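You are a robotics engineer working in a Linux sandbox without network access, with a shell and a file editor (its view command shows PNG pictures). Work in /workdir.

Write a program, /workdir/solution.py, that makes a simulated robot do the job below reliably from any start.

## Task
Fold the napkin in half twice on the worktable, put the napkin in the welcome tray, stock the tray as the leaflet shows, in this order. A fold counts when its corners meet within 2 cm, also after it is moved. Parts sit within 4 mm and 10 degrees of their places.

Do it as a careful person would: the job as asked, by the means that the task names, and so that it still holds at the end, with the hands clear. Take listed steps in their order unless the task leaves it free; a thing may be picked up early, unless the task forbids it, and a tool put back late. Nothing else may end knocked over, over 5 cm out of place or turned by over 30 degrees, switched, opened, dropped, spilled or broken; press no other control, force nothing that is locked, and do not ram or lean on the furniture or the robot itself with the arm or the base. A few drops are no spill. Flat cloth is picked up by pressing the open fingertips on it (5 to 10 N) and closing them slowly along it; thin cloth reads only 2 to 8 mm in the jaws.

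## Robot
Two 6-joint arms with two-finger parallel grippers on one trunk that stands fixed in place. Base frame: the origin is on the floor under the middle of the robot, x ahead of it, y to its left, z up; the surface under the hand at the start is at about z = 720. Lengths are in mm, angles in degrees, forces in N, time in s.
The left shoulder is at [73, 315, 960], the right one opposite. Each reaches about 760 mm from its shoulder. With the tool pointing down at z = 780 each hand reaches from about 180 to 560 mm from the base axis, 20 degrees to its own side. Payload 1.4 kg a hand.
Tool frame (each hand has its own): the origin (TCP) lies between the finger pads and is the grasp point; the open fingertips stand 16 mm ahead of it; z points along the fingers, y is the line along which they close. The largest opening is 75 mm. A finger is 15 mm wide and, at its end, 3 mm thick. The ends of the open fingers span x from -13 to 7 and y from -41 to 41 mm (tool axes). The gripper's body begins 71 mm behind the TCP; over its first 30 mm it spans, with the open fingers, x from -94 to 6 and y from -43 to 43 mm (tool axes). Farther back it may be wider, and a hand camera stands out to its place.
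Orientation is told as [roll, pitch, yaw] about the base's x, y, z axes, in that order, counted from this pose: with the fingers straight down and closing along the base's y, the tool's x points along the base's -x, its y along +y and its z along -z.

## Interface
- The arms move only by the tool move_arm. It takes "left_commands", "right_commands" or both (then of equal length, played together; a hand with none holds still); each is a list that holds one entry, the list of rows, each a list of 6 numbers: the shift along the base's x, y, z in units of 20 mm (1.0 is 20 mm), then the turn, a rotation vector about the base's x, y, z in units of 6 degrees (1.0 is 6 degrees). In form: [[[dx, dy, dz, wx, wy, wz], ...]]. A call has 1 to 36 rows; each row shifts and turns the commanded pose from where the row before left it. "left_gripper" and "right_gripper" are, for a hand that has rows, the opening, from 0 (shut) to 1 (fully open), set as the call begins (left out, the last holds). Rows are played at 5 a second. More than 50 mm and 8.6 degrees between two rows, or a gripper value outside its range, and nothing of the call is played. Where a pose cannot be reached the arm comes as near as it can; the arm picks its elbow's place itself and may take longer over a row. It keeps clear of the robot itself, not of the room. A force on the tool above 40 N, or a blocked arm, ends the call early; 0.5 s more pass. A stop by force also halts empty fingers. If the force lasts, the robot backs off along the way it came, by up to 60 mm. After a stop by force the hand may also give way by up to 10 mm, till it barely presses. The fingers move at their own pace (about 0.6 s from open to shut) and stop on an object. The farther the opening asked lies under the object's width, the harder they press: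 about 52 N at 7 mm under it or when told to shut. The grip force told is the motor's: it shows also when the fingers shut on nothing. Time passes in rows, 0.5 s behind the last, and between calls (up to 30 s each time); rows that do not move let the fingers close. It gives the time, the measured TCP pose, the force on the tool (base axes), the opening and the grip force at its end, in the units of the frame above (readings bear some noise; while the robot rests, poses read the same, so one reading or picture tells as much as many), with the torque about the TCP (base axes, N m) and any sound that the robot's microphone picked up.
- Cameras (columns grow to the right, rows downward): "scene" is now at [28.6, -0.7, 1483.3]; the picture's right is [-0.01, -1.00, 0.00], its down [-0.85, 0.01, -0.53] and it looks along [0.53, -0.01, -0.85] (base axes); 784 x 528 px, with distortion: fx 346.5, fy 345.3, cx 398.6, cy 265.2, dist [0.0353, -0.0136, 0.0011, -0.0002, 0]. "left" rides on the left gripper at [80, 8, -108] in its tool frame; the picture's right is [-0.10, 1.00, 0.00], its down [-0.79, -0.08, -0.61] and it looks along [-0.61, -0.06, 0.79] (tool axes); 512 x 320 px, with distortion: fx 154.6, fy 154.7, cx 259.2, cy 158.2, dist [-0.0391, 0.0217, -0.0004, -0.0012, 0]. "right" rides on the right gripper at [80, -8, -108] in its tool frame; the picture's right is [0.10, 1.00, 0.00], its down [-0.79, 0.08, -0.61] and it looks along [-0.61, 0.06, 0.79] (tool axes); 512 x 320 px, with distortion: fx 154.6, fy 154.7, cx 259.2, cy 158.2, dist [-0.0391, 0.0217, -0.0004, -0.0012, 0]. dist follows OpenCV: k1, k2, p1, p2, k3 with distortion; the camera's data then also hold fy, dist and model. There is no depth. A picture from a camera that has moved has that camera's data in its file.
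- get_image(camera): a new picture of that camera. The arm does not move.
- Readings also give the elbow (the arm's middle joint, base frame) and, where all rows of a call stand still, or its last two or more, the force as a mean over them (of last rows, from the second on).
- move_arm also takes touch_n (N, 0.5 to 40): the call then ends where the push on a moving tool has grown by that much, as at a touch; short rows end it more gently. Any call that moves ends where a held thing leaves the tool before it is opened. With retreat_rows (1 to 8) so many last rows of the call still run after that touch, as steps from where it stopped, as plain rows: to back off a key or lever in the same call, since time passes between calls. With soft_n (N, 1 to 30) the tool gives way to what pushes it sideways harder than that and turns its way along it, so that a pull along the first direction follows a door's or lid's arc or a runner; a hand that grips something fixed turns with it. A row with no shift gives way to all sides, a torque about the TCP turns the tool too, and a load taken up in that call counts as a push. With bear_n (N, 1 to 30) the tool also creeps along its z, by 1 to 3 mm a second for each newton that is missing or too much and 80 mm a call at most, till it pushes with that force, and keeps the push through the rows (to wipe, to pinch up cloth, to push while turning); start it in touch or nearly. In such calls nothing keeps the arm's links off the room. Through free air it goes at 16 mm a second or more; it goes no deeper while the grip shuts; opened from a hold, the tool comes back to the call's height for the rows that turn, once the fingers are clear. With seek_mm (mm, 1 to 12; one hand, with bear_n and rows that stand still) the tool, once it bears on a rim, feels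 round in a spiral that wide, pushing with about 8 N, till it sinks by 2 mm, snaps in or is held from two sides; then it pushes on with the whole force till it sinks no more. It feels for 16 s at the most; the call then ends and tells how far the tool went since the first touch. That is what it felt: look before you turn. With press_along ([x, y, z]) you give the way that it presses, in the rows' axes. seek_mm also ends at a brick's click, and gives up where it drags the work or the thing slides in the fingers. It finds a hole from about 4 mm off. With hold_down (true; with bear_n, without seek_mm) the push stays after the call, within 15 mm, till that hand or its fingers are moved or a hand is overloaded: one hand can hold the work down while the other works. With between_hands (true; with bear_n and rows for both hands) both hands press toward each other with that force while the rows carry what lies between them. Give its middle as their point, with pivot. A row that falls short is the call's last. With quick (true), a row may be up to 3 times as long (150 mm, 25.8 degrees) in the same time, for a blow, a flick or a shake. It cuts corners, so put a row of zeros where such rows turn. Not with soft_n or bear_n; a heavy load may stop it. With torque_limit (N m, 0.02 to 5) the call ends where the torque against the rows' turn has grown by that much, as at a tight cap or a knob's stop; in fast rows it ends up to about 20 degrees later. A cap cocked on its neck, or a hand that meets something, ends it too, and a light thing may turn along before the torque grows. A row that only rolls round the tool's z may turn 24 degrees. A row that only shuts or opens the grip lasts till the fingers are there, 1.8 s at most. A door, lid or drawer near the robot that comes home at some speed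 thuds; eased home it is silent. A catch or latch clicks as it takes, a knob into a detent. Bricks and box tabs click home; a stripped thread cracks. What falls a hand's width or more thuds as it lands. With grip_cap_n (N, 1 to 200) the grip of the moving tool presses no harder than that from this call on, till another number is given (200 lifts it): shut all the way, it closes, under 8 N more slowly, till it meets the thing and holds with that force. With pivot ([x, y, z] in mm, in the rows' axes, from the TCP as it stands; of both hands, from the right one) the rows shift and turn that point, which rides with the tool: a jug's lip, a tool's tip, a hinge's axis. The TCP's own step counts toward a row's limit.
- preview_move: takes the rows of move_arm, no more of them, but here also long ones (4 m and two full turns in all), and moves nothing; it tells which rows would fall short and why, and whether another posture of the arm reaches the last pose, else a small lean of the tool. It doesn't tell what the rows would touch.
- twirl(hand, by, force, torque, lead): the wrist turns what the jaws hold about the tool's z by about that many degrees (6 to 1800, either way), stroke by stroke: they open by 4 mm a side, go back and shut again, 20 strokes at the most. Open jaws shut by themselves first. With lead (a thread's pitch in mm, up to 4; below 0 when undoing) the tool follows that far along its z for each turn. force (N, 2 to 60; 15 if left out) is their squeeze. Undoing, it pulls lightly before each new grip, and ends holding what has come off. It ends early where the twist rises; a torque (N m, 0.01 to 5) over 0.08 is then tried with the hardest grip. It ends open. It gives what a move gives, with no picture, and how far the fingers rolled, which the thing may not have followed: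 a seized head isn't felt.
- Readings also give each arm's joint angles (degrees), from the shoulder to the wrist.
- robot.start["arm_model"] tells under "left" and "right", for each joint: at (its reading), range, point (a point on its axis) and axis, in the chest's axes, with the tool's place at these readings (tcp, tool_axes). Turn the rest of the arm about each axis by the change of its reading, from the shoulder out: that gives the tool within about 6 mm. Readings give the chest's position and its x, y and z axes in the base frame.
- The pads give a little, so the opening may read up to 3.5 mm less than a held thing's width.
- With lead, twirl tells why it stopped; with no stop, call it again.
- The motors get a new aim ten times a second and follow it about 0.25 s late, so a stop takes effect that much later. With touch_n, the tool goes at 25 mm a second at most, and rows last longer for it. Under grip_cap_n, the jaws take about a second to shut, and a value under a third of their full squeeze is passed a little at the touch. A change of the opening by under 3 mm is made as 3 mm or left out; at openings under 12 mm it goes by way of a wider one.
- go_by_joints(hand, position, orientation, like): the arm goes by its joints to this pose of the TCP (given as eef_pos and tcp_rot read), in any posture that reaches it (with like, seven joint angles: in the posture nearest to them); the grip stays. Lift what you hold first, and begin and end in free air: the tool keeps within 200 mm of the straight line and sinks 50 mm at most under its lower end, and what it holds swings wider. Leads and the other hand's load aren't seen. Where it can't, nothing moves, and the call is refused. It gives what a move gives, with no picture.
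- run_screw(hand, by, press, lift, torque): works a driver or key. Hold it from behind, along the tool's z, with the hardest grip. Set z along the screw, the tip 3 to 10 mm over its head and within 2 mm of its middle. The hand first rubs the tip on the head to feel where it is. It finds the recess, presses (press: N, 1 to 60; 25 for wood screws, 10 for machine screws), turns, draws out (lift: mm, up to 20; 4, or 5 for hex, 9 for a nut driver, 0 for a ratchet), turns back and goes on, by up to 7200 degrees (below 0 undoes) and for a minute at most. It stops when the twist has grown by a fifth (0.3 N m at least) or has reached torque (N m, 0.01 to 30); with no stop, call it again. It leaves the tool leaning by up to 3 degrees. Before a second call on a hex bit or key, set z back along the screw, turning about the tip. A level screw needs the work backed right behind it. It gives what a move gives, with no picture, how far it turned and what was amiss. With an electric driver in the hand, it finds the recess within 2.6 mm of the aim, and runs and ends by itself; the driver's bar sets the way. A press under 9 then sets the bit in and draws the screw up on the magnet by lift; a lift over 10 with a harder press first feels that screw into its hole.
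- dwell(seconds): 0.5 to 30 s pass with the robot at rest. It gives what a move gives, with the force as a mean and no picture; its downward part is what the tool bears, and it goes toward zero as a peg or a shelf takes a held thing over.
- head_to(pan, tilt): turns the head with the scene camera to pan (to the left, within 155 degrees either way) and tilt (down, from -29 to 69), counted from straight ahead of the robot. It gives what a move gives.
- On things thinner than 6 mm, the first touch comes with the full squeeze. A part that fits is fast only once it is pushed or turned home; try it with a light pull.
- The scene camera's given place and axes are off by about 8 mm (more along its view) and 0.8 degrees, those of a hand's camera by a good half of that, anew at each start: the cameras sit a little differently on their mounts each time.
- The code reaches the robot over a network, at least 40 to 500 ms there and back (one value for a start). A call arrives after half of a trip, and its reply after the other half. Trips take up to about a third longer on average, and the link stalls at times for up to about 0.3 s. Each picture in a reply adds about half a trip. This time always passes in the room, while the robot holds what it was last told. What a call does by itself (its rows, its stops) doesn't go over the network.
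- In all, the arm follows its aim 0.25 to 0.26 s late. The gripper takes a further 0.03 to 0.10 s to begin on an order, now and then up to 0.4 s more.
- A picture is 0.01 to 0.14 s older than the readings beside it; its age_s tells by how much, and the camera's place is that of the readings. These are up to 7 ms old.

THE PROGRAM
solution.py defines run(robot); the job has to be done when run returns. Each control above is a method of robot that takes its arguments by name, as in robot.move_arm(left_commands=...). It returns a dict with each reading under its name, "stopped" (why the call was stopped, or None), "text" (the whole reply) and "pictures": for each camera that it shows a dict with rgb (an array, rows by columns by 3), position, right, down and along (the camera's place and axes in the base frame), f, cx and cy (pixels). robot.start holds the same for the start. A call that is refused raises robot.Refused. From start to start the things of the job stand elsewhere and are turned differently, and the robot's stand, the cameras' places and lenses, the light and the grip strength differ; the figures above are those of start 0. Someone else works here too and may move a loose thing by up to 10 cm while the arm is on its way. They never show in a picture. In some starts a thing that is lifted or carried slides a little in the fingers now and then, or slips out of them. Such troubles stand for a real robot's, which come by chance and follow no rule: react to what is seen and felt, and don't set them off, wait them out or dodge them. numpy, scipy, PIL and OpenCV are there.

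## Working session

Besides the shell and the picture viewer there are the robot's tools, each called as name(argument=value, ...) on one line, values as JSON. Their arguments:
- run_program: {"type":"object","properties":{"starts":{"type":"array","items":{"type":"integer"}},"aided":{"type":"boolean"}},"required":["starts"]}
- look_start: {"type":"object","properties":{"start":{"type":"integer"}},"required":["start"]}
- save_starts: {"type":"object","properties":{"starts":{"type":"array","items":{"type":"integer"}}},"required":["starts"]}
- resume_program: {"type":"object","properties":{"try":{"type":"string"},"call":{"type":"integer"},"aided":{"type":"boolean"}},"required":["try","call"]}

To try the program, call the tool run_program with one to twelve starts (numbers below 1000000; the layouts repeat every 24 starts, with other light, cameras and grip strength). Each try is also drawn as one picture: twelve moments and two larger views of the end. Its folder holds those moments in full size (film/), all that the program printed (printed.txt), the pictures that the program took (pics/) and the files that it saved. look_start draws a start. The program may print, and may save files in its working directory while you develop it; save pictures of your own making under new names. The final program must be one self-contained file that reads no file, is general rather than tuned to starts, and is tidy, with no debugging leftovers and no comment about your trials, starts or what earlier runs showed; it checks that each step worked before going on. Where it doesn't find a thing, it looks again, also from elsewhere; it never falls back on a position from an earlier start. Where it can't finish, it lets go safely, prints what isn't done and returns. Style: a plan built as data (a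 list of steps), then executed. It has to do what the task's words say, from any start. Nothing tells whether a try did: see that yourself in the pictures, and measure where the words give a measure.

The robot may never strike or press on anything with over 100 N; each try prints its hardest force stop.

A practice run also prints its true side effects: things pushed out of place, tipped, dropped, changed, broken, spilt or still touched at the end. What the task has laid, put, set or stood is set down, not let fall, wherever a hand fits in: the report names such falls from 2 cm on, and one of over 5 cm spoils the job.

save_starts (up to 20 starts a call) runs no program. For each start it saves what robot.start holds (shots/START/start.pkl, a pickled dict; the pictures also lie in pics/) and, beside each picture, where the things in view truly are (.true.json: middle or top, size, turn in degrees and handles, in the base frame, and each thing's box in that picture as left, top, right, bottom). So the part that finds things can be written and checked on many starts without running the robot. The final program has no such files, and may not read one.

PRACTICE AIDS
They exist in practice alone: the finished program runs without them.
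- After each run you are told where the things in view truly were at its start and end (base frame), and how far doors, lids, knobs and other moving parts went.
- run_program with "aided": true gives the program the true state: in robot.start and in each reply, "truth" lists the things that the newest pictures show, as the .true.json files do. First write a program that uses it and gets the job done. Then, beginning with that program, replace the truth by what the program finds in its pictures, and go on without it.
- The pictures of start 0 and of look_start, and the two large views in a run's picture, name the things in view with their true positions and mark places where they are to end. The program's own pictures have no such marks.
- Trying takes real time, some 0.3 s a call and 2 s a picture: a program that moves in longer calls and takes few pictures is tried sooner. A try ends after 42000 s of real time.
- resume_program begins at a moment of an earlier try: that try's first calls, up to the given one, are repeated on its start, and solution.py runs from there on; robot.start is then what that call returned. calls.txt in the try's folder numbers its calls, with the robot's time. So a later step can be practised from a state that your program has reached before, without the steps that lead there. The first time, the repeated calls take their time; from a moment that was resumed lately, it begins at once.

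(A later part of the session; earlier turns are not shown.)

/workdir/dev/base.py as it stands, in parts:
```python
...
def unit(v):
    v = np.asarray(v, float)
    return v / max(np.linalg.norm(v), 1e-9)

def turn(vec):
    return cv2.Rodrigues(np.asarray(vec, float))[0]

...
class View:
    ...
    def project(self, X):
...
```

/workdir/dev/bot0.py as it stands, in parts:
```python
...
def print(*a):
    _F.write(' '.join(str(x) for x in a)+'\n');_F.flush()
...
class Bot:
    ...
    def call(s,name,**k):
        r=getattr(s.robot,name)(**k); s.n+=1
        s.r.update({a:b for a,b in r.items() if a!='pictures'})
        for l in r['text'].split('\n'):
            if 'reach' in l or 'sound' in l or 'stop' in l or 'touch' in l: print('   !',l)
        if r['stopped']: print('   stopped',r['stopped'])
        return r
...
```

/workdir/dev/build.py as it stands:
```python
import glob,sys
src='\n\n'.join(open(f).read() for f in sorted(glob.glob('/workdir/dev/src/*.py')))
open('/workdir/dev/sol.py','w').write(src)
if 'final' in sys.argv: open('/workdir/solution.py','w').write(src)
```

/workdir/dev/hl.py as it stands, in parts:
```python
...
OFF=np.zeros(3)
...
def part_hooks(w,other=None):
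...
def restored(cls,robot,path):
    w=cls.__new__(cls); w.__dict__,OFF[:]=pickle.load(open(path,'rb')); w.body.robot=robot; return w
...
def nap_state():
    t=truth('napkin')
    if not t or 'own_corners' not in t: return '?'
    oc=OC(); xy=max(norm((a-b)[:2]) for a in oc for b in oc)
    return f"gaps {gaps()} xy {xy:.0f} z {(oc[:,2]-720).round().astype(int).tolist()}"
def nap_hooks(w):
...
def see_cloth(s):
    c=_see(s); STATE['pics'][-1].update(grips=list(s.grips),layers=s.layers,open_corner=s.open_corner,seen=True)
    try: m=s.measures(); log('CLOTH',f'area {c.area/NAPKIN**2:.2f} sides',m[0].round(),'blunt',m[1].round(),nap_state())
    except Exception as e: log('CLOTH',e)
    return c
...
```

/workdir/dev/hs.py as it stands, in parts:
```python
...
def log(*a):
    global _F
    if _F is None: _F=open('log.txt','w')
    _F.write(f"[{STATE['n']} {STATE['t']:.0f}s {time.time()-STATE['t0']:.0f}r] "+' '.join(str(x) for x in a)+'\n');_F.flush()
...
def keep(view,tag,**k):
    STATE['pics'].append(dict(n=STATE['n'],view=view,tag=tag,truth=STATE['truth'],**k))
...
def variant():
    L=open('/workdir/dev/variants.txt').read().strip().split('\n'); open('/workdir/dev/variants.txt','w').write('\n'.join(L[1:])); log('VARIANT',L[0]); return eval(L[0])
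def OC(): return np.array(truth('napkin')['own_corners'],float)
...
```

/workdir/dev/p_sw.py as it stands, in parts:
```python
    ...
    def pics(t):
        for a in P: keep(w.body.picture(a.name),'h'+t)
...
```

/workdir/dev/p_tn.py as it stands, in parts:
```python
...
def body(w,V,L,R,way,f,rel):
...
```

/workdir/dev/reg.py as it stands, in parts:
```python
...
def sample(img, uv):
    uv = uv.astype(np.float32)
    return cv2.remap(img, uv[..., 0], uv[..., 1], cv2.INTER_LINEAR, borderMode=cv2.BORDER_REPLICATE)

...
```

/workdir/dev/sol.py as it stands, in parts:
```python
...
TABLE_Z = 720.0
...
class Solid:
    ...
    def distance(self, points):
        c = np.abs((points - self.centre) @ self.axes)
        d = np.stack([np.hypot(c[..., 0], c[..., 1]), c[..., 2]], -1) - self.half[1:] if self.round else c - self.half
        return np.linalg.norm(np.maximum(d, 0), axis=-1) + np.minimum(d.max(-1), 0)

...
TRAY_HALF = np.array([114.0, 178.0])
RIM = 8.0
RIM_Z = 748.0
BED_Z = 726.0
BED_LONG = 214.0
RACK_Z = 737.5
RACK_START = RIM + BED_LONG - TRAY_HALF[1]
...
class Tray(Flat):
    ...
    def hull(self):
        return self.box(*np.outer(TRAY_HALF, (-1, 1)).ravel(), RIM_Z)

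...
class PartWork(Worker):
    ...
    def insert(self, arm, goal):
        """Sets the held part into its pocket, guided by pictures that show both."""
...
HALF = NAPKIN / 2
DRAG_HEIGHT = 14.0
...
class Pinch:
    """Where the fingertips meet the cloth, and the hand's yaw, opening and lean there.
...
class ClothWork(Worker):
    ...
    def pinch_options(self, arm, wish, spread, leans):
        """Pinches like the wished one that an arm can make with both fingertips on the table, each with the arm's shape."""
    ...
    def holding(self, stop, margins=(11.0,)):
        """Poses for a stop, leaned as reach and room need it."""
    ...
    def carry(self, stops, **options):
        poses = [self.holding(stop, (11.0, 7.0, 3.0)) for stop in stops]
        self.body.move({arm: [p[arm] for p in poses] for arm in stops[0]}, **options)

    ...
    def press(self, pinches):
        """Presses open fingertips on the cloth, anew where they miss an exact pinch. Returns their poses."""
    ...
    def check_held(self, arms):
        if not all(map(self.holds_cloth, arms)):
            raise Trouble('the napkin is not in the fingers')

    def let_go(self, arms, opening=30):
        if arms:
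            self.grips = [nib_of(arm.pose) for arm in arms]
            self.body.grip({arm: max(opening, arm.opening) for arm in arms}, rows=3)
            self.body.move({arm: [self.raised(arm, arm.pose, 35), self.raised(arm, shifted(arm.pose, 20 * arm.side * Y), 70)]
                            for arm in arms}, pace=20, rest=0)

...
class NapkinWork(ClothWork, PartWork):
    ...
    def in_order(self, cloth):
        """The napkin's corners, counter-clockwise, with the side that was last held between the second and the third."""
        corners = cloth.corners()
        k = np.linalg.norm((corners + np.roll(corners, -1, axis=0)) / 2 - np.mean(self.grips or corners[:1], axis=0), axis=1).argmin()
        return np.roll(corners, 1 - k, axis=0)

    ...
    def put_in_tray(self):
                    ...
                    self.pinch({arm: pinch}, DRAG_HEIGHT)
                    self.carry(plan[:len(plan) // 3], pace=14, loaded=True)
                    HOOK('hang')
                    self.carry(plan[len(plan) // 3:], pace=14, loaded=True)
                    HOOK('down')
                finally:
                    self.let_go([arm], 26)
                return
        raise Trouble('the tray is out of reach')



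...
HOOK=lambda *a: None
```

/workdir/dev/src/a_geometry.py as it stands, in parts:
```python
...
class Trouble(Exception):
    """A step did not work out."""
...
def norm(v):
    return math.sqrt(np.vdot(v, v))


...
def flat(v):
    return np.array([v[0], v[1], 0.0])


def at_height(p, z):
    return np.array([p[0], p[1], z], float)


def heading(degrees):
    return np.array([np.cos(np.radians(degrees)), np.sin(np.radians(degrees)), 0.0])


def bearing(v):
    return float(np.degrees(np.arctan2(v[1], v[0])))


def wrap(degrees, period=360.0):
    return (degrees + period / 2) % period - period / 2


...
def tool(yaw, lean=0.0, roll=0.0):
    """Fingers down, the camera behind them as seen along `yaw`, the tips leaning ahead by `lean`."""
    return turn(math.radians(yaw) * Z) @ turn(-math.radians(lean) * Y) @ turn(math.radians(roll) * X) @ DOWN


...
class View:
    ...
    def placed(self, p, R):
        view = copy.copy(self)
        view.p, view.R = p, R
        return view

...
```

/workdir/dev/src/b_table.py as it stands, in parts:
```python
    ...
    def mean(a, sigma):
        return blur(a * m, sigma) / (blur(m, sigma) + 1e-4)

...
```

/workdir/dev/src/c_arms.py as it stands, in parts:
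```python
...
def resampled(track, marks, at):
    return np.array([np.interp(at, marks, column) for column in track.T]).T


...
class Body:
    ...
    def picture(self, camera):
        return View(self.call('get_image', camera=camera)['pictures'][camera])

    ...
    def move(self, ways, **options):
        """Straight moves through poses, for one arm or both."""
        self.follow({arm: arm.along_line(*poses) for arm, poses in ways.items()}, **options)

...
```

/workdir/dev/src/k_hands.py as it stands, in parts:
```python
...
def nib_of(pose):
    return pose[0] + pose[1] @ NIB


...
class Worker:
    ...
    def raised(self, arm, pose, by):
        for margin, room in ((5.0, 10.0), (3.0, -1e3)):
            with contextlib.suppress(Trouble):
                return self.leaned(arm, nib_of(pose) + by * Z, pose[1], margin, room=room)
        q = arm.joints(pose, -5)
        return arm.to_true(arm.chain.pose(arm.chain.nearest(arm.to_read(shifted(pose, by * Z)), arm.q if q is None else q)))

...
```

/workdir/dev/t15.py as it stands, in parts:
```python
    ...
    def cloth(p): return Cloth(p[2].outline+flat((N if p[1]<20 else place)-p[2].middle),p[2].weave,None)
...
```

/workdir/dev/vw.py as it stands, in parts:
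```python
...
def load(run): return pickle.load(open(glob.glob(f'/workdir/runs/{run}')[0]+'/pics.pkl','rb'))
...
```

```bash
cd /workdir/dev; nproc; for s in 912 914 918 921 923; do echo $s; grep -E "STAGE 2 (shut|lifted|hang|down)|DID fold_again|  lifted l" ../runs/085_start$s/log.txt | sed -E 's/ [0-9]+s [0-9]+r//' | cut -c1-110; done
```

```text
2
912
[121]    lifted l open 2.3 r open 1.7
[169]   STAGE 2 shut gaps [11, 11, 235, 215, 225, 225] xy 235 z [3, 4, 1, 4]
[170]    lifted l open 2.6 r open 2.0
[173]   STAGE 2 lifted gaps [19, 15, 228, 196, 210, 214] xy 228 z [4, 6, 1, 3]
[177]   STAGE 2 hang gaps [16, 29, 25, 14, 40, 11] xy 21 z [79, 66, 45, 70]
[179]   STAGE 2 down gaps [11, 18, 27, 20, 37, 10] xy 37 z [1, 2, 1, 5]
[184] DID fold_again False gaps [10, 18, 27, 20, 37, 11] xy 37 z [1, 2, 1, 6]
[335]    lifted l open 2.0 r open 2.0
[379]   STAGE 2 shut gaps [226, 235, 16, 4, 239, 222] xy 239 z [4, 14, 4, 5]
[380]    lifted l open 2.6 r open 2.6
[383]   STAGE 2 lifted gaps [218, 229, 15, 1, 230, 217] xy 230 z [4, 14, 5, 3]
[387]   STAGE 2 hang gaps [37, 17, 23, 19, 34, 20] xy 36 z [68, 73, 51, 64]
[389]   STAGE 2 down gaps [21, 20, 16, 6, 26, 17] xy 26 z [4, 17, 9, 4]
[394] DID fold_again True gaps [21, 20, 16, 7, 26, 17] xy 26 z [4, 18, 10, 5]
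914
[124]    lifted l open 1.9 r open 1.6
[179]   STAGE 2 shut gaps [225, 217, 24, 13, 211, 231] xy 231 z [3, 1, 6, 14]
[180]    lifted l open 3.1 r open 1.6
[183]   STAGE 2 lifted gaps [219, 208, 24, 13, 203, 223] xy 223 z [4, 1, 6, 14]
[187]   STAGE 2 hang gaps [53, 28, 30, 21, 31, 38] xy 35 z [86, 46, 64, 71]
[189]   STAGE 2 down gaps [46, 14, 27, 10, 22, 36] xy 46 z [1, 1, 5, 1]
[194] DID fold_again True gaps [46, 15, 28, 9, 22, 37] xy 46 z [1, 1, 6, 1]
918
[185]    lifted l open 1.9 r open 1.9
[249]   STAGE 2 shut gaps [27, 13, 203, 230, 230, 203] xy 230 z [1, 3, 19, 7]
[250]    lifted l open 3.4 r open 2.3
[253]   STAGE 2 lifted gaps [24, 14, 193, 217, 215, 195] xy 217 z [1, 4, 19, 6]
[257]   STAGE 2 hang gaps [31, 13, 30, 17, 29, 29] xy 27 z [60, 90, 76, 67]
[259]   STAGE 2 down gaps [25, 4, 15, 13, 15, 15] xy 25 z [6, 7, 1, 1]
[264] DID fold_again True gaps [24, 4, 15, 13, 15, 14] xy 24 z [5, 7, 1, 1]
921
[198]    lifted l open 1.9 r open 1.9
[253]   STAGE 2 shut gaps [12, 17, 228, 216, 227, 217] xy 228 z [7, 1, 1, 13]
[254]    lifted l open 2.9 r open 2.9
[257]   STAGE 2 lifted gaps [12, 18, 219, 207, 217, 209] xy 219 z [7, 1, 1, 14]
[261]   STAGE 2 hang gaps [17, 26, 16, 39, 17, 30] xy 38 z [64, 65, 60, 75]
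[263]   STAGE 2 down gaps [8, 19, 12, 22, 13, 16] xy 15 z [1, 4, 6, 18]
[268] DID fold_again True gaps [9, 19, 12, 23, 14, 16] xy 15 z [1, 5, 7, 19]
[464]    lifted l open 1.9 r open 1.9
923
[172]    lifted l open 2.1 r open 2.1
[227]   STAGE 2 shut gaps [233, 222, 1, 12, 234, 221] xy 234 z [5, 10, 11, 4]
[228]    lifted l open 2.1 r open 3.1
[231]   STAGE 2 lifted gaps [225, 217, 2, 10, 227, 215] xy 227 z [4, 11, 12, 4]
[235]   STAGE 2 hang gaps [22, 32, 5, 9, 24, 30] xy 31 z [65, 62, 61, 70]
[237]   STAGE 2 down gaps [10, 13, 4, 7, 13, 9] xy 13 z [5, 3, 3, 6]
[242] DID fold_again True gaps [11, 13, 3, 6, 13, 10] xy 13 z [5, 3, 3, 6]
[475]    lifted l open 1.7 r open 1.9
```

```bash
cd /workdir/dev; grep -n -E "^(TRAY_HALF|RIM|BED|RACK|POCKETS)" -A1 src/e_models.py src/d_room.py | cut -c1-220; grep -n -A32 "^class Tray" src/*.py | cut -d- -f3- | cut -c1-170; grep -E "DID (pat|put_in)|NOTE \('drag|PLAN" ../runs/085_start923/log.txt | sed -n 9,14p | cut -c1-200
```

```text
src/f_things.py:69:class Tray(Flat):
    """The welcome tray. In its own axes x runs along the rack's rows and y points to the rack."""
    COLOUR, KEY, REACH = 'rack', np.array([0, (RACK_START + TRAY_HALF[1]) / 2, RACK_Z]), 60
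    YAWS = range(0, 180, 10), range(180, 360, 10)
    RACK = rectangle(-TRAY_HALF[0], TRAY_HALF[0], RACK_START, TRAY_HALF[1])

    @classmethod
    @functools.cache
    def whole_skin(cls, step):
        skin = patch(cls.RACK, RACK_Z * Z, X, Y, 'rack', step / 2)
        for x, y, r in POCKETS:
            skin.normals[np.hypot(*(skin.points[:, :2] - [x, y]).T) < r - 3] *= 0
            skin.colours[np.hypot(*(skin.points[:, :2] - [x, y]).T) < r - 3] = 'wood'
        return skin

    @classmethod
    def skin(cls, eye, step):
        return cls.whole_skin(step)

    @classmethod
    def edges(cls, eye, step=3.0):
        """The rack's outline and the rims of its pockets as seen from a point: where a wall shows, its foot instead."""
        lines = strokes(np.array(cls.RACK) @ [X, Y] + RACK_Z * Z, 2 * step)
        lines = np.concatenate([lines, np.cross(lines[:, 1], Z)[:, None]], axis=1)
        ways = np.vstack([circle(r, step) for _, _, r in POCKETS])
        middles = np.array([(x, y, RACK_Z, r) for x, y, r in POCKETS for _ in circle(r, step)])
        rims = np.stack([middles[:, :3] + middles[:, 3:] * ways, np.cross(Z, ways), -ways], axis=1)
        edges = np.vstack([lines, rims])
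        return edges[((eye - edges[:, 0]) * edges[:, 2]).sum(1) < 0.1 * np.linalg.norm(eye - edges[:, 0], axis=1), :2]

    @property
    def bed(self):
        return self.at(0, RACK_START - BED_LONG / 2, BED_Z)
[242 538s 1106r] PLAN 8 [('r', array([ 363., -131.,  720.]), 0, 0)]
[254 561s 1146r] DID pat True gaps [10, 12, 4, 6, 13, 9] xy 13 z [4, 3, 3, 7]
[254 561s 1147r] PLAN 8 [('r', array([488., -45., 720.]), 101, 0)]
[254 561s 1147r] NOTE ('drag', -81, 1.0, 20, -91)
[271 606s 1267r] DID put_in_tray False gaps [15, 10, 3, 12, 17, 7] xy 17 z [11, 9, 8, 14]
[272 606s 1272r] PLAN 8 [('r', array([ 446., -398.,  729.]), 0, 0)]
```

```bash
cd /workdir/dev; python -c "
from sol import *
print(TRAY_HALF,RIM,RIM_Z,BED_Z,BED_LONG,RACK_START,RACK_Z)
"; grep -E "OBSERVE" ../runs/085_start923/log.txt | sed -n 12p | cut -c1-150;  grep -E "PLAN" ../runs/085_start923/log.txt | sed -n 8p | cut -c1-250; sed -n 1,110p src/k_hands.py
```

```text
[114. 178.] 8.0 748.0 726.0 214.0 44.0 737.5
[197 466s 898r] OBSERVE cpu 1.2 tray [-0.2 -0.4] -0.5 [474.0, -384.0] 9.0 flask 1724 [-28.3  -0.5  -0. ] tilt 90/90
[197 466s 903r] PLAN 7 [('l', array([455.,  24., 720.]), -92, 35), ('r', array([451., -87., 720.]), 88, 35)]
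# ---------------------------------------------------------------- moving about

# The point of the shut fingers that touches the table.
NIB = np.array([5.0, 0.0, 13.0])
TRAVEL_Z = 880.0
ARM_GAP = 24.0
HEAD_POSES = [(0, 58), (0, 53), (-8, 60), (8, 60)]


def nib_of(pose):
    return pose[0] + pose[1] @ NIB


def by_nib(point, R):
    return point - R @ NIB, R


class Worker:
    """The robot at its table: pictures, and ways through the room."""

    def __init__(self, robot):
        self.body = Body(robot)
        self.left, self.right = self.arms = self.body.arms
        self.head = self.table = self.tray = self.board = self.leaflet = self.cloth = None
        self.wanted, self.loose, self.seated, self.kept_free = [], [], {}, []

    @property
    def parts(self):
        return self.loose + [Part(kind, Tray.seat(self.tray.rack, pocket)) for pocket, kind in self.seated.items()]

    def things(self, but=None):
        return [solid for thing in [self.tray, self.board, self.leaflet] + self.parts if thing is not but for solid in thing.solids()]

    def solids(self, but=None):
        return furniture(self.table) + self.things(but) if self.tray else []

    def floor(self, points):
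        return np.maximum(self.board.floor(points), self.tray.floor(points))

    def covered(self, eye):
        """The cells of the map that the large things hide from a point."""
        return grow(hidden(eye, self.table, [self.tray.hull] + self.board.solids() + self.leaflet.solids()), 3)

    def other(self, arm):
        return self.right if arm is self.left else self.left

    def room(self, arm, q, opening):
        """How far an arm is from the things around it, and all of it but the fingers from the table."""
        middles, radii = arm.shape(q, opening)
        return min(clearance((middles, radii), self.solids()), (middles[:, 2] - radii)[2 * len(FINGER):].min() - TABLE_Z)

    def leaned(self, arm, point, R, margin=7.0, least=-30, room=-1e3, opening=30.0):
        """The pose with the nib at a point, leaned outward from `R` as little as reach and room allow."""
        axis = np.cross(unit(flat(point) - arm.chain.base), Z)
        for lean in sorted(range(least, 90, 5), key=abs):
            pose = by_nib(point, turn(np.radians(lean) * axis) @ R)
            q = arm.joints(pose, margin=margin)
            if q is not None and (room < 0 or self.room(arm, q, opening) > room):
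                return pose
        raise Trouble(f'the {arm.name} hand cannot reach {point.round()}')

    @staticmethod
    def gap(poses, opening):
        """How far hands at these poses are from each other."""
        shapes = [arm.shape(arm.joints(pose, margin=1), opening) for arm, pose in poses.items()]
        return gap_between(*shapes) if len(shapes) > 1 else np.inf

    def raised(self, arm, pose, by):
        for margin, room in ((5.0, 10.0), (3.0, -1e3)):
            with contextlib.suppress(Trouble):
                return self.leaned(arm, nib_of(pose) + by * Z, pose[1], margin, room=room)
        q = arm.joints(pose, -5)
        return arm.to_true(arm.chain.pose(arm.chain.nearest(arm.to_read(shifted(pose, by * Z)), arm.q if q is None else q)))

    def tracks_apart(self, tracks):
        """Whether the arms keep clear of each other when they follow these tracks together."""
        shapes = []
        for arm in self.arms:
            track = tracks.get(arm, np.array([arm.q, arm.q]))
            marks = arm.effort(track, 40)
            shapes.append([arm.shape(q, arm.opening) for q in resampled(track, marks, np.linspace(0, marks[-1], 16))])
        gaps = [gap_between(*two) for two in zip(*shapes)]
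        return min(gaps) > min(ARM_GAP + 12, gaps[0], gaps[-1]) - 4

    def way_over(self, arm, goal, aside):
        """A joint track to a pose, over everything that stands on the table, that comes in from `aside` mm to the arm's side."""
        ends = [arm.pose, goal] + [self.leaned(arm, nib_of(goal) + aside * arm.side * Y, goal[1], 3.0)] * (aside > 0)
        for extra in (0, 40, 80, 130, 180):
            start, end, *beside = [self.raised(arm, pose, max(TRAVEL_Z + extra - nib_of(pose)[2], 0)) for pose in ends]
            over = arm.along_joints(*[arm.joints(pose, margin=1) for pose in (start, *beside, end)])
            if min(clearance(arm.shape(q, FULL_OPENING), self.solids()) for q in over[min(2, len(over) - 1)::2]) > 12:
                break
        down = [arm.joints(blend(end, goal, t), margin=1) for t in (0.5, 1)]
        return arm.along_joints(*over[1:], *[q for q in down if q is not None])

    def part_hands(self):
        """Moves the hands apart, one at a time, where they block each other."""
        for arm, attempt in itertools.product(self.arms, range(3)):
            other, moves = self.other(arm), []
            for way in map(unit, itertools.product((-1, 0, 1), (0, arm.side), (0, 1))):
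                pose = shifted(arm.pose, 35 * way)
                q = arm.joints(pose)
                if q is not None and way.any() and clearance(arm.shape(q, arm.opening), self.solids()) > 3:
                    moves.append((gap_between(arm.shape(q, arm.opening), other.shape(other.q, other.opening)), q))
            for _, q in sorted(moves, key=lambda move: -move[0])[:5]:
                if not self.body.play({arm: arm.along_joints(q)}, pace=15):
                    break

    def travel(self, goals, grips=None):
        try:
```

```bash
cd /workdir/dev; cat > tr.py <<'E'
from hl import *
def rel(w):
    oc=OC(); m=oc.mean(0); u=unit(flat(m+OFF-w.cloth.middle)); R=turn(np.radians(bearing(u)-45)*Z)
    return ((oc-at_height(m,oc[:,2].min()))@R).round().astype(int).tolist()
def drag_way(w,pinch,middle,tray,way):
    reach=norm(flat(pinch.point-middle))
    start,end=pinch.point,tray.bed+(reach-12)*way
    knee=tray.bed-min(190,0.6*norm(flat(tray.bed-start)))*way
    t=np.linspace(0,1,60)[:,None]
    curve=(1-t)**3*start+3*t*(1-t)*knee+t**3*end
    marks=np.r_[0,np.cumsum(np.linalg.norm(np.diff(curve,axis=0),axis=1))]
    stops,behind,yaw=[],middle,pinch.yaw
    for last,point in itertools.pairwise(resampled(curve,marks,np.linspace(0,marks[-1],int(marks[-1]/30)+2))):
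        yaw+=wrap(bearing(point-behind)-bearing(last-behind))
        behind=point-unit(flat(point-behind))*1.3*reach
        stops.append((at_height(point,np.interp(tray.hull.distance(at_height(point,TABLE_Z)),[25,90],[RIM_Z+14,TABLE_Z+DRAG_HEIGHT])),yaw))
    return stops+[(at_height(end+6*way,BED_Z+8),yaw)]
def take(w,arm,pinch,inward,still):
    if not still: return w.pinch({arm:pinch},DRAG_HEIGHT)
    pose=w.press({arm:pinch})[arm]; p0=arm.pose; o=arm.opening; log('  pressed',nib_of(p0)-pinch.point,nap_state())
    for k in range(1,still+1):
        w.body.move({arm:[(p0[0]+o/2*k/still*inward,pose[1])]},pace=6,rest=2 if k<still else 6,bear=-pinch.press*Z,grips={arm:o*(1-k/still)},grip_cap_n=pinch.squeeze)
        log('  step',arm.opening,round((arm.pose[0]-p0[0])@inward,1),round((arm.pose[0]-p0[0])[2],1),nap_state())
    w.body.move({arm:[w.raised(arm,arm.pose,DRAG_HEIGHT)]},pace=15); w.check_held([arm])
def to_tray(w,kind,inset,opening,press=8,squeeze=8,still=0):
    arm,cloth,tray,(a,b,c,d)=w.right,w.cloth,w.tray,w.in_order(w.cloth)
    if kind=='corner': base=b if w.open_corner==3 else c; inward=unit(cloth.middle-base)
    else: base=(b+c)/2; inward=np.cross(Z,unit(c-b))
    wish=Pinch(base+inset*inward,bearing(inward)+(0 if kind=='corner' else 90),opening,press=press,squeeze=squeeze)
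    choices=[]
    for (pinch,_),k in itertools.product(w.pinch_options(arm,wish,10,range(0,41,5)),range(4)):
        way=heading(tray.yaw+90*k+45*(kind=='corner')); veer=abs(wrap(bearing(way)-bearing(tray.bed-pinch.point)))
        if veer<75: choices.append((pinch.cost+(veer/40)**2+(wrap(bearing(way)-bearing(-inward))/70)**2,pinch,way))
    for _,pinch,way in sorted(choices,key=lambda c:c[0]):
        stops=drag_way(w,replace(pinch,point=pinch.point+(opening/2 if still else 0)*inward),cloth.middle+(opening/2 if still else 0)*inward*.8,tray,way)
        for follow,roll in itertools.product((1.0,0.7),(20,0)):
            plan=[{arm:(point,turn(np.radians(roll)*max(0,(i+4-len(stops))/3)*np.cross(Z,way))@tool(pinch.yaw+follow*(yaw-pinch.yaw),pinch.lean*max(1-i/4,0)))} for i,(point,yaw) in enumerate(stops)]
            try:
                for stop in plan: w.holding(stop,(7.0,))
            except Trouble: continue
            sol.HOOK('plan',{arm:pinch}); log('drag',round(bearing(way)),follow,roll,round(stops[-1][1]-pinch.yaw)); log('REL before',rel(w))
            try:
                take(w,arm,pinch,inward,still); keep(w.body.picture('scene').placed(w.head.p,w.head.R),'stage'); log('  TAKEN',arm.opening,nap_state())
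                w.carry(plan[:len(plan)//2],pace=14,loaded=True); keep(w.body.picture('scene').placed(w.head.p,w.head.R),'stage'); log('  HALF',arm.opening,nap_state())
                w.carry(plan[len(plan)//2:],pace=14,loaded=True)
            finally: w.let_go([arm],26)
            w.see_cloth(); log('REL after',rel(w)); return
    raise Trouble('the tray is out of reach')
E
cat > p_t1.py <<'E'
import sys; sys.path.insert(0,'/workdir/dev')
from tr import *
@guarded
def run(robot):
    w=restored(Job,robot,'/workdir/runs/085_start923/fold2_197.pkl'); w.layers=4; w.open_corner=3
    w.body.call('dwell',seconds=.5)
    for a in w.arms: a.lag=np.zeros(6)
    part_hooks(w,nap_hooks(w)); w.grips=[np.array([500,-45,720.])]*2; w.see_cloth()
    a,k=variant(); to_tray(w,*a,**k)
E
ls ../runs/085_start923; cat mock.py | head -50; sed -n 110,209p src/k_hands.py
```

```text
calls.txt
film.png
fold2_197.pkl
log.txt
printed.txt
solution.py
"""offline kinematic stand-in for the robot"""
import sys,json,pickle; sys.path.insert(0,'/workdir/dev')
import sol
from sol import *
import hs
import traceback
NAMES=['finger']*2*len(FINGER)+['body']*9+['neck','m1','m2','wrist','rod','rod','cam']+['fore']*7+['upper']*2+['mot']*2
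class Mock:
    class Refused(Exception): pass
    def __init__(s,n):
        s.start=pickle.load(open(f'/workdir/shots/{n%24}/start.pkl','rb')); s.arms={k:Arm(k,s.start) for k in('left','right')}
        s.cmd={k:a.read for k,a in s.arms.items()}; s.qc={k:a.q.copy() for k,a in s.arms.items()}; s.open={k:75. for k in s.arms}
        s.t=0; s.solids=lambda:[]; s.held=1.5; s.reset()
    def reset(s): s.gap=s.room=1e3; s.j3=1e3; s.short=0
    def reply(s,text=''):
        r=dict(stopped=None,text=text,time_s=s.t)
        for k,a in s.arms.items():
            p,R=a.chain.pose(a.q); y=hs.ypl(R); q=np.zeros(7); q[JOINTS]=np.degrees(a.q)
            r.update({k+'_eef_pos':p,k+'_tcp_rot':[y[2],-y[1],y[0]],k+'_joint angles':q,k+'_opening':s.open[k],k+'_finger_force':20,k+'_contact_force':[0,0,0]})
        return r
    def head_to(s,**k): return s.reply()
    def dwell(s,**k): return s.reply()
    def move_arm(s,**k):
        if 'bear_n' in k:
            for h in s.arms:
                if h+'_commands' in k: k[h+'_commands'][0][0]=[0,0,-.25,0,0,0]
        c0=dict(s.cmd); text=''; n=max(len(k.get(a+'_commands',[[]])[0]) for a in s.arms); assert 1<=n<=36; s.t+=n/5+.8
        for h in s.arms:
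            if h+'_gripper' in k: s.open[h]=k[h+'_gripper']*75 or s.held
        for i in range(n):
            for h,a in s.arms.items():
                if h+'_commands' not in k: continue
                r=np.array(k[h+'_commands'][0][i]); assert norm(r[:3])<=(7.5 if k.get("quick") else 2.5) and norm(r[3:])<=8.6/6,r
                c=s.cmd[h]=s.cmd[h][0]+20*r[:3],turn(np.radians(6*r[3:]))@s.cmd[h][1]; q=a.chain.solve(c,0)
                if q is None: text='out of reach'; s.short+=1; s.short==1 and print('SHORT',h,i,n,np.degrees(s.qc[h]).round(),c[0].round(),hs.ypl(c[1]).round(),'belief err',s.w and [(x.chain.pose(x.q+x.lag)[0]-c0[h][0]).round() for x in s.w.arms if x.name==h],[f.name for f in traceback.extract_stack() if 'sol.py' in f.filename][-6:-2]); s.cmd[h]=a.chain.pose(s.qc[h]); continue
                s.qc[h]=q; a.q=np.clip(a.q,q-SLACK,q+SLACK); s.j3=min(s.j3,np.degrees(q[2]))
            S=[a.shape(a.q,s.open[h]) for h,a in s.arms.items()]; g=gap_between(*S); s.near(S)
            if g<s.gap: s.gap=g; a,b=S; D=np.linalg.norm(a[0][:,None]-b[0][None],axis=-1)-a[1][:,None]-b[1][None]; i_,j_=np.unravel_index(D.argmin(),D.shape); s.gapwhy=[NAMES[i_],NAMES[j_],a[0][i_].round()]+[f'{f.name}:{f.lineno}' for f in traceback.extract_stack()][-8:-4]
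        return s.reply(text)
    def near(s,S):
        for (c,r),h in zip(S,s.arms):
            for j,x in enumerate(s.solids()):
                d=x.distance(c+max(0,718-c[:,2].min())*Z)-r
                if d.min()<s.room:
                    s.room=d.min(); s.why=f"({h} {NAMES[d.argmin()]} vs {j}@{x.centre.round()} nib {nib_of(s.arms[h].chain.pose(s.arms[h].q)).round()} in {[f.name for f in traceback.extract_stack() if 'sol.py' in f.filename][-7:-3]})"
    def report(s):
        r=f'gap {s.gap:.0f} {s.gapwhy if s.gap<32 else ""} room {s.room:.0f} {s.why if s.room<4 else ""} j3 {s.j3:.0f} short {s.short} t {s.t:.0f}'; s.reset(); return r
def true_things(n):
    T=json.load(open(f'/workdir/shots/{n%24}/pics/000_scene.true.json')); return T if isinstance(T,list) else T['things']
def worker(cls,n,all_=None):
        try:
            self.go_over(goals, grips)
        except Trouble:
            self.part_hands()
            self.go_over(goals, grips)

    def go_over(self, goals, grips):
        """Takes hands to poses by their joints."""
        low = [arm for arm in goals if nib_of(arm.pose)[2] < TRAVEL_Z - 15]
        if low:
            self.body.move({arm: [self.raised(arm, arm.pose, TRAVEL_Z - nib_of(arm.pose)[2])] for arm in low}, rest=0)
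        for aside in (0, 80, 160):
            tracks = {arm: self.way_over(arm, goal, aside) for arm, goal in goals.items()}
            if self.tracks_apart(tracks):
                return self.body.follow(tracks, pace=40, grips=grips)
            for a, b in itertools.permutations(goals, 2):
                if self.tracks_apart({a: tracks[a]}) and self.tracks_apart({a: tracks[a][[-1, -1]], b: tracks[b]}):
                    for arm in (a, b):
                        self.body.follow({arm: tracks[arm]}, pace=40, grips=grips)
                    return None
        self.body.move({arm: [self.leaned(arm, nib_of(arm.pose) + 120 * arm.side * Y, arm.pose[1], 3.0)] for arm in goals})
        self.body.follow({arm: self.way_over(arm, goal, 160) for arm, goal in goals.items()}, pace=40, grips=grips)

    @staticmethod
    def parking(*arms):
        """The goals that take hands out of the head's view of the table."""
        goals = {arm: (np.array([150, arm.side * 555, 1000.0]), tool(arm.side * 70, 10)) for arm in arms}
        return {arm: goal for arm, goal in goals.items() if norm(goal[0] - arm.pose[0]) > 40}

    def park(self):
        if self.parking(*self.arms):
            self.travel(self.parking(*self.arms))

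    def overview(self):
        return self.body.picture('scene').placed(self.head.p, self.head.R)

    def look(self, arm):
        return self.body.look(arm, self.table, self.covered(arm.view_from(arm.pose, arm.camera).p))

    def glance(self, arm):
        """A hand's picture as seen from where the hand is believed to be."""
        return arm.view_from(arm.pose, self.body.picture(arm.name))

    def survey(self, *kinds):
        """Maps the table, finds the things on it, and lets the arms learn where they truly are."""
        self.wanted = list(kinds)
        self.park()
        for (pan, tilt), slack in itertools.product(HEAD_POSES, (80, 50, 120)):
            try:
                self.body.call('head_to', pan=pan, tilt=tilt)
                self.head, middle = level_on_table(self.body.picture('scene'), slack)
                self.table = TableMap(middle)
                self.table.add(self.head, self.table.known)
                self.find_large_things(self.head)
                break
            except Trouble as trouble:
                complaint = trouble
        else:
            raise complaint
        self.table.known &= ~self.covered(self.head.p)
        self.observe()
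        middle = self.cloth.middle if self.cloth else np.r_[self.table.low[0] + 200, 0, 0]
        for back, aside, heights, yaw in ((90, 135, [900], 25), (40, 135, [890], -10), (100, 125, [800, 840, 890], -20)):
            goals = {}
            for arm, z in itertools.product(self.arms, heights):
                if arm not in goals or self.room(arm, arm.joints(goals[arm]), FULL_OPENING) < 25:
                    goals[arm] = self.leaned(arm, at_height(middle + [-back, arm.side * aside, 0], z), tool(-arm.side * yaw))
            self.travel(goals)
            for arm in self.arms:
                self.look(arm)

    def find_large_things(self, view):
        behind = np.any([np.zeros(view.rgb.shape[:2], bool)] + [part.pixels(view) for part in self.parts], axis=0)
        leaflet = Leaflet.find(Votes(view, self.table), self.table, self.leaflet, behind)
        votes = Votes(view, self.table, ignored=silhouette(view, leaflet.solids()))
        self.leaflet, self.board, self.tray = leaflet, Board.find(votes, self.table, self.board, behind), Tray.find(votes, self.table, self.tray, behind)

    def observe(self):
        """Parks the hands and brings what is known of the things up to date with a head picture."""
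        self.park()
        view = self.overview()
        self.find_large_things(view)
        self.table.add(view, self.covered(view.p))
        self.cloth = self.cloth_in(view)
        ignored = grow(silhouette(view, self.leaflet.solids()), 1)
        for part in self.parts[len(self.loose):]:
            ignored |= grow(part.pixels(view), 1)
        if self.cloth:
            ignored |= grow(cv2.fillPoly(np.zeros(ignored.shape, np.uint8), [np.round(view.project(self.cloth.outline)).astype(np.int32)], 1), 2)
        felt, known = grow(silhouette(view, self.board.solids()), 1), self.loose
        for mask in (ignored | silhouette(view, [self.tray.hull]), ignored):
            self.loose = find_parts(Votes(view, self.table, 22, mask, felt), self.table, self.floor, self.wanted, known)
            if self.cloth and self.tray.hull.distance(self.cloth.middle) > 0 or all(part.score > SURE / 2 for part in self.loose):
                break
        self.cloth = self.cloth_in(view)

    def cloth_in(self, view):
        ignored = grow(hidden(view.p, self.table, self.things(self.tray)), 1)
        cloth = find_cloth(view, self.table, ignored, TABLE_Z + 3)
        return find_cloth(view, self.table, ignored, BED_Z + 3) if cloth and self.tray.hull.distance(cloth.middle + Z) < 0 else cloth
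```

```bash
cd /workdir/dev; python build.py; cat > variants.txt <<'E'
(('corner',24,52),dict(press=8))
(('spine',14,40),dict(press=10,still=3))
E
cat > ../solution.py <<'E'
import sys; sys.path.insert(0,'/workdir/dev')
from p_t1 import run
E
```

```text
(no output)
```

resume_program(try="085_start923", call=254, aided=true)

```text
start 923: the program ran to its end; ended at 598 s after 17 calls; force stops 0; side effects: none; picture: runs/089_start923/film.png
truly, at the start (base frame, mm): napkin middle [457.0, -60.0, 742.0], its own corners [[462.0, -62.0, 720.0], [503.0, -140.0, 725.0], [401.0, -94.0, 721.0], [464.0, 32.0, 721.0]], 20% lying open; worktable top [660.0, -105.0, 720.0], turned -90.0 degrees; welcome tray top [479.0, -417.0, 726.0], turned 9.0 degrees; welcome tray middle [470.0, -355.0, 734.0], turned 9.0 degrees; schnapps flask middle [687.0, 217.0, 740.0], turned 87.0 degrees; cranberry jam jar middle [570.0, 190.0, 753.0], turned -90.0 degrees; apricot jam jar middle [331.0, 94.0, 740.0], turned -5.0 degrees; little honey jar middle [262.0, 205.0, 739.0], turned 94.0 degrees; pewter cup middle [495.0, 270.0, 751.0], turned -90.0 degrees; pewter cup middle [420.0, 270.0, 751.0], turned -90.0 degrees; souvenir cow bell middle [420.0, 190.0, 757.0], turned -90.0 degrees; wooden heart middle [416.0, 369.0, 730.0], turned 180.0 degrees; pantry board middle [460.0, 230.0, 724.0], turned -90.0 degrees
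truly, at the end (base frame, mm): napkin middle [505.0, -435.0, 731.0], its own corners [[421.0, -491.0, 731.0], [431.0, -496.0, 727.0], [440.0, -497.0, 727.0], [430.0, -493.0, 734.0]], 25% lying open; worktable top [660.0, -105.0, 720.0], turned -90.0 degrees; welcome tray top [483.0, -446.0, 726.0], turned 9.0 degrees; welcome tray middle [474.0, -384.0, 734.0], turned 9.0 degrees; schnapps flask middle [687.0, 217.0, 740.0], turned 87.0 degrees; cranberry jam jar middle [570.0, 190.0, 753.0], turned -90.0 degrees; apricot jam jar middle [315.0, 405.0, 744.0], turned 106.0 degrees; little honey jar middle [262.0, 205.0, 739.0], turned 94.0 degrees; pewter cup middle [495.0, 270.0, 751.0], turned -90.0 degrees; pewter cup middle [420.0, 270.0, 751.0], turned -90.0 degrees; souvenir cow bell middle [420.0, 190.0, 757.0], turned -90.0 degrees; wooden heart middle [416.0, 369.0, 730.0], turned 180.0 degrees
```

```bash
cd /workdir/runs; grep -v look 089*/log.txt | cut -c1-200
```

```text
[2 562s 1504r] OBSERVE cpu 1.3 tray [-0.1 -0.4] -0.5 [474.0, -384.0] 9.0 flask 1723 [-28.3  -0.5  -0. ] tilt 90/90
[2 562s 1504r] CLOTH area 0.26 sides [156. 143. 150. 149.] blunt [7. 1. 3. 3.] gaps [10, 12, 4, 6, 13, 9] xy 13 z [4, 3, 3, 7]
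[2 562s 1504r] VARIANT (('corner',24,52),dict(press=8))
[2 562s 1504r] PLAN 7 [('r', array([ 489., -100.,  720.]), -33, 0)]
[2 562s 1504r] drag -36 1.0 20 -17
[2 562s 1504r] REL before [[6, -2, 1], [-3, 2, 0], [-5, 5, 0], [2, -4, 4]]
[7 577s 1536r]   grip right 15.5 5.3N nib [ 488.1 -100.8  716.7] [-32.5  -0.7   0.2] F [-3.2 -1.6  6.9]
[9 578s 1544r]   TAKEN 2.5 gaps [12, 11, 6, 10, 18, 8] xy 17 z [5, 1, 2, 8]
[11 585s 1578r]   HALF 2.5 gaps [12, 12, 9, 12, 20, 7] xy 20 z [2, 1, 1, 8]
[13 592s 1623r]   grip right 25.4 0.1N nib [ 549.2 -495.8  749.5] [-49.4  12.9  12.4] F [ 1.5 -0.8 -0.2]
[17 598s 1637r] OBSERVE cpu 1.6 tray [-0.1 -0.4] -0.5 [474.0, -384.0] 9.0 flask 1705 [-28.3  -0.5  -0. ] tilt 90/90
[17 598s 1637r] CLOTH area 0.27 sides [155. 158. 141. 156.] blunt [8. 5. 3. 7.] gaps [12, 13, 9, 10, 20, 8] xy 20 z [11, 7, 7, 14]
[17 598s 1637r] REL after [[10, -2, 4], [-1, 2, 0], [-10, 1, 0], [1, -1, 7]]
```

resume_program(try="085_start923", call=254, aided=true)

```text
start 923: the program ran to its end; ended at 587 s after 14 calls; force stops 0; side effects: none; picture: runs/090_start923/film.png
truly, at the start (base frame, mm): napkin middle [457.0, -60.0, 742.0], its own corners [[462.0, -62.0, 720.0], [503.0, -140.0, 725.0], [401.0, -94.0, 721.0], [464.0, 32.0, 721.0]], 20% lying open; worktable top [660.0, -105.0, 720.0], turned -90.0 degrees; welcome tray top [479.0, -417.0, 726.0], turned 9.0 degrees; welcome tray middle [470.0, -355.0, 734.0], turned 9.0 degrees; schnapps flask middle [687.0, 217.0, 740.0], turned 87.0 degrees; cranberry jam jar middle [570.0, 190.0, 753.0], turned -90.0 degrees; apricot jam jar middle [331.0, 94.0, 740.0], turned -5.0 degrees; little honey jar middle [262.0, 205.0, 739.0], turned 94.0 degrees; pewter cup middle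 [495.0, 270.0, 751.0], turned -90.0 degrees; pewter cup middle [420.0, 270.0, 751.0], turned -90.0 degrees; souvenir cow bell middle [420.0, 190.0, 757.0], turned -90.0 degrees; wooden heart middle [416.0, 369.0, 730.0], turned 180.0 degrees; pantry board middle [460.0, 230.0, 724.0], turned -90.0 degrees
truly, at the end (base frame, mm): napkin middle [414.0, -57.0, 723.0], its own corners [[352.0, -136.0, 723.0], [363.0, -138.0, 723.0], [365.0, -141.0, 723.0], [357.0, -133.0, 726.0]], 26% lying open; worktable top [660.0, -105.0, 720.0], turned -90.0 degrees; welcome tray top [483.0, -446.0, 726.0], turned 9.0 degrees; welcome tray middle [474.0, -384.0, 734.0], turned 9.0 degrees; schnapps flask middle [687.0, 217.0, 740.0], turned 87.0 degrees; cranberry jam jar middle [570.0, 190.0, 753.0], turned -90.0 degrees; apricot jam jar middle [315.0, 405.0, 744.0], turned 106.0 degrees; little honey jar middle [262.0, 205.0, 739.0], turned 94.0 degrees; pewter cup middle [495.0, 270.0, 751.0], turned -90.0 degrees; pewter cup middle [420.0, 270.0, 751.0], turned -90.0 degrees; souvenir cow bell middle [420.0, 190.0, 757.0], turned -90.0 degrees; wooden heart middle [416.0, 369.0, 730.0], turned 180.0 degrees; pantry board middle [460.0, 230.0, 724.0], turned -90.0 degrees; welcome tray leaflet middle [824.0, -97.0, 853.0], turned -95.0 degrees
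EXC items()}, **options)
    ~~~~~~~~~~~^^^^^^^^^^^^^^^^^^^^^^^^^^^^^^^^^^^^^^^^^^^^^^^^^^^^^^^^^^^^^^^^^^^^^^^^^
  File "/workdir/dev/sol.py", line 718, in follow
    raise Trouble(why)
sol.Trouble: stopped in row 4 (right hand): the held thing left the tool; the commanded pose is now the measured one
```

```bash
cd /workdir/runs; grep -v -E "look|OBSERVE" 090*/log.txt | cut -c1-200; cd ../dev; cat > t141.py <<'E'
import sys,glob; from hl import *
rows=[]
for r in sys.argv[1:]:
    P=pickle.load(open(glob.glob(f'/workdir/runs/{r}*')[0]+'/pics.pkl','rb')); row=[]
    for p in P:
        if p['tag'] in('scene','stage'):
            t=[t for t in p['truth'] if t['name']=='napkin' and 'centre' in t][0]; c=np.array(t['centre'],float)
            g=np.linspace(130,-130,330); pts=np.stack(np.broadcast_arrays(c[0]+g[:,None],c[1]+g[None],725.),-1)
            row.append(sample(p['view'].rgb,p['view'].project(pts)).astype(np.uint8))
    rows.append(np.hstack(row[:4]))
cv2.imwrite('a.png',np.vstack(rows)[...,::-1])
E
python t141.py 089 090
```

```text
[2 562s 4r] CLOTH area 0.26 sides [156. 143. 150. 149.] blunt [7. 2. 3. 2.] gaps [10, 12, 4, 6, 13, 9] xy 13 z [4, 3, 3, 7]
[2 562s 4r] VARIANT (('spine',14,40),dict(press=10,still=3))
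[2 562s 4r] PLAN 7 [('r', array([482., -46., 720.]), 101, 0)]
[2 562s 4r] drag -81 1.0 20 -91
[2 562s 4r] REL before [[6, -2, 1], [-3, 2, 0], [-5, 5, 0], [2, -4, 4]]
[10 580s 45r]   pressed [-0.1  0.1  1. ] gaps [11, 12, 4, 5, 14, 9] xy 14 z [3, 3, 3, 6]
[11 582s 54r]   step 28.1 5.8 1.2 gaps [11, 12, 4, 5, 14, 9] xy 14 z [3, 3, 3, 6]
[12 584s 71r]    ! stopped in row 4 (right hand): the held thing left the tool; the commanded pose is now the measured one
[12 584s 71r]    stopped stopped in row 4 (right hand): the held thing left the tool; the commanded pose is now the measured one
[13 585s 83r]   grip right 25.6 0.2N nib [475.3 -46.3 724. ] [100.9  -0.7  -2.1] F [-1.6 -1.7  1.8]
[14 587s 92r] Traceback (most recent call last):
  File "/workdir/dev/hs.py", line 41, in run
    try: f(robot)
         ~^^^^^^^
  File "/workdir/dev/p_t1.py", line 9, in run
    a,k=variant(); to_tray(w,*a,**k)
                   ~~~~~~~^^^^^^^^^^
  File "/workdir/dev/tr.py", line 43, in to_tray
    take(w,arm,pinch,inward,still); keep(w.body.picture('scene').placed(w.head.p,w.head.R),'stage'); log('  TAKEN',arm.opening,nap_state())
    ~~~~^^^^^^^^^^^^^^^^^^^^^^^^^^
  File "/workdir/dev/tr.py", line 22, in take
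    w.body.move({arm:[(p0[0]+o/2*k/still*inward,pose[1])]},pace=6,rest=2 if k<still else 6,bear=-pinch.press*Z,grips={arm:o*(1-k/still)},grip_cap_n=pinch.squeeze)
    ~~~~~~~~~~~^^^^^^^^^^^^^^^^^^^^^^^^^^^^^^^^^^^^^^^^^^^^^^^^^^^^^^^^^^^^^^^^^^^^^^^^^^^^^^^^^^^^^^^^^^^^^^^^^^^^^^^^^^^^^^^^^^^^^^^^^^^^^^^^^^^^^^^^^^^^^^^^^^^
  File "/workdir/dev/sol.py", line 722, in move
    self.follow({arm: arm.along_line(*poses) for arm, poses in ways.items()}, **options)
    ~~~~~~~~~~~^^^^^^^^^^^^^^^^^^^^^^^^^^^^^^^^^^^^^^^^^^^^^^^^^^^^^^^^^^^^^^^^^^^^^^^^^
  File "/workdir/dev/sol.py", line 718, in follow
    raise Trouble(why)
sol.Trouble: stopped in row 4 (right hand): the held thing left the tool; the commanded pose is now the measured one
Traceback (most recent call last):
  File "/workdir/dev/t141.py", line 11, in <module>
    cv2.imwrite('a.png',np.vstack(rows)[...,::-1])
                        ~~~~~~~~~^^^^^^
ValueError: all the input array dimensions except for the concatenation axis must match exactly, but along dimension 1, the array at index 0 has size 1320 and the array at index 1 has size 330
```

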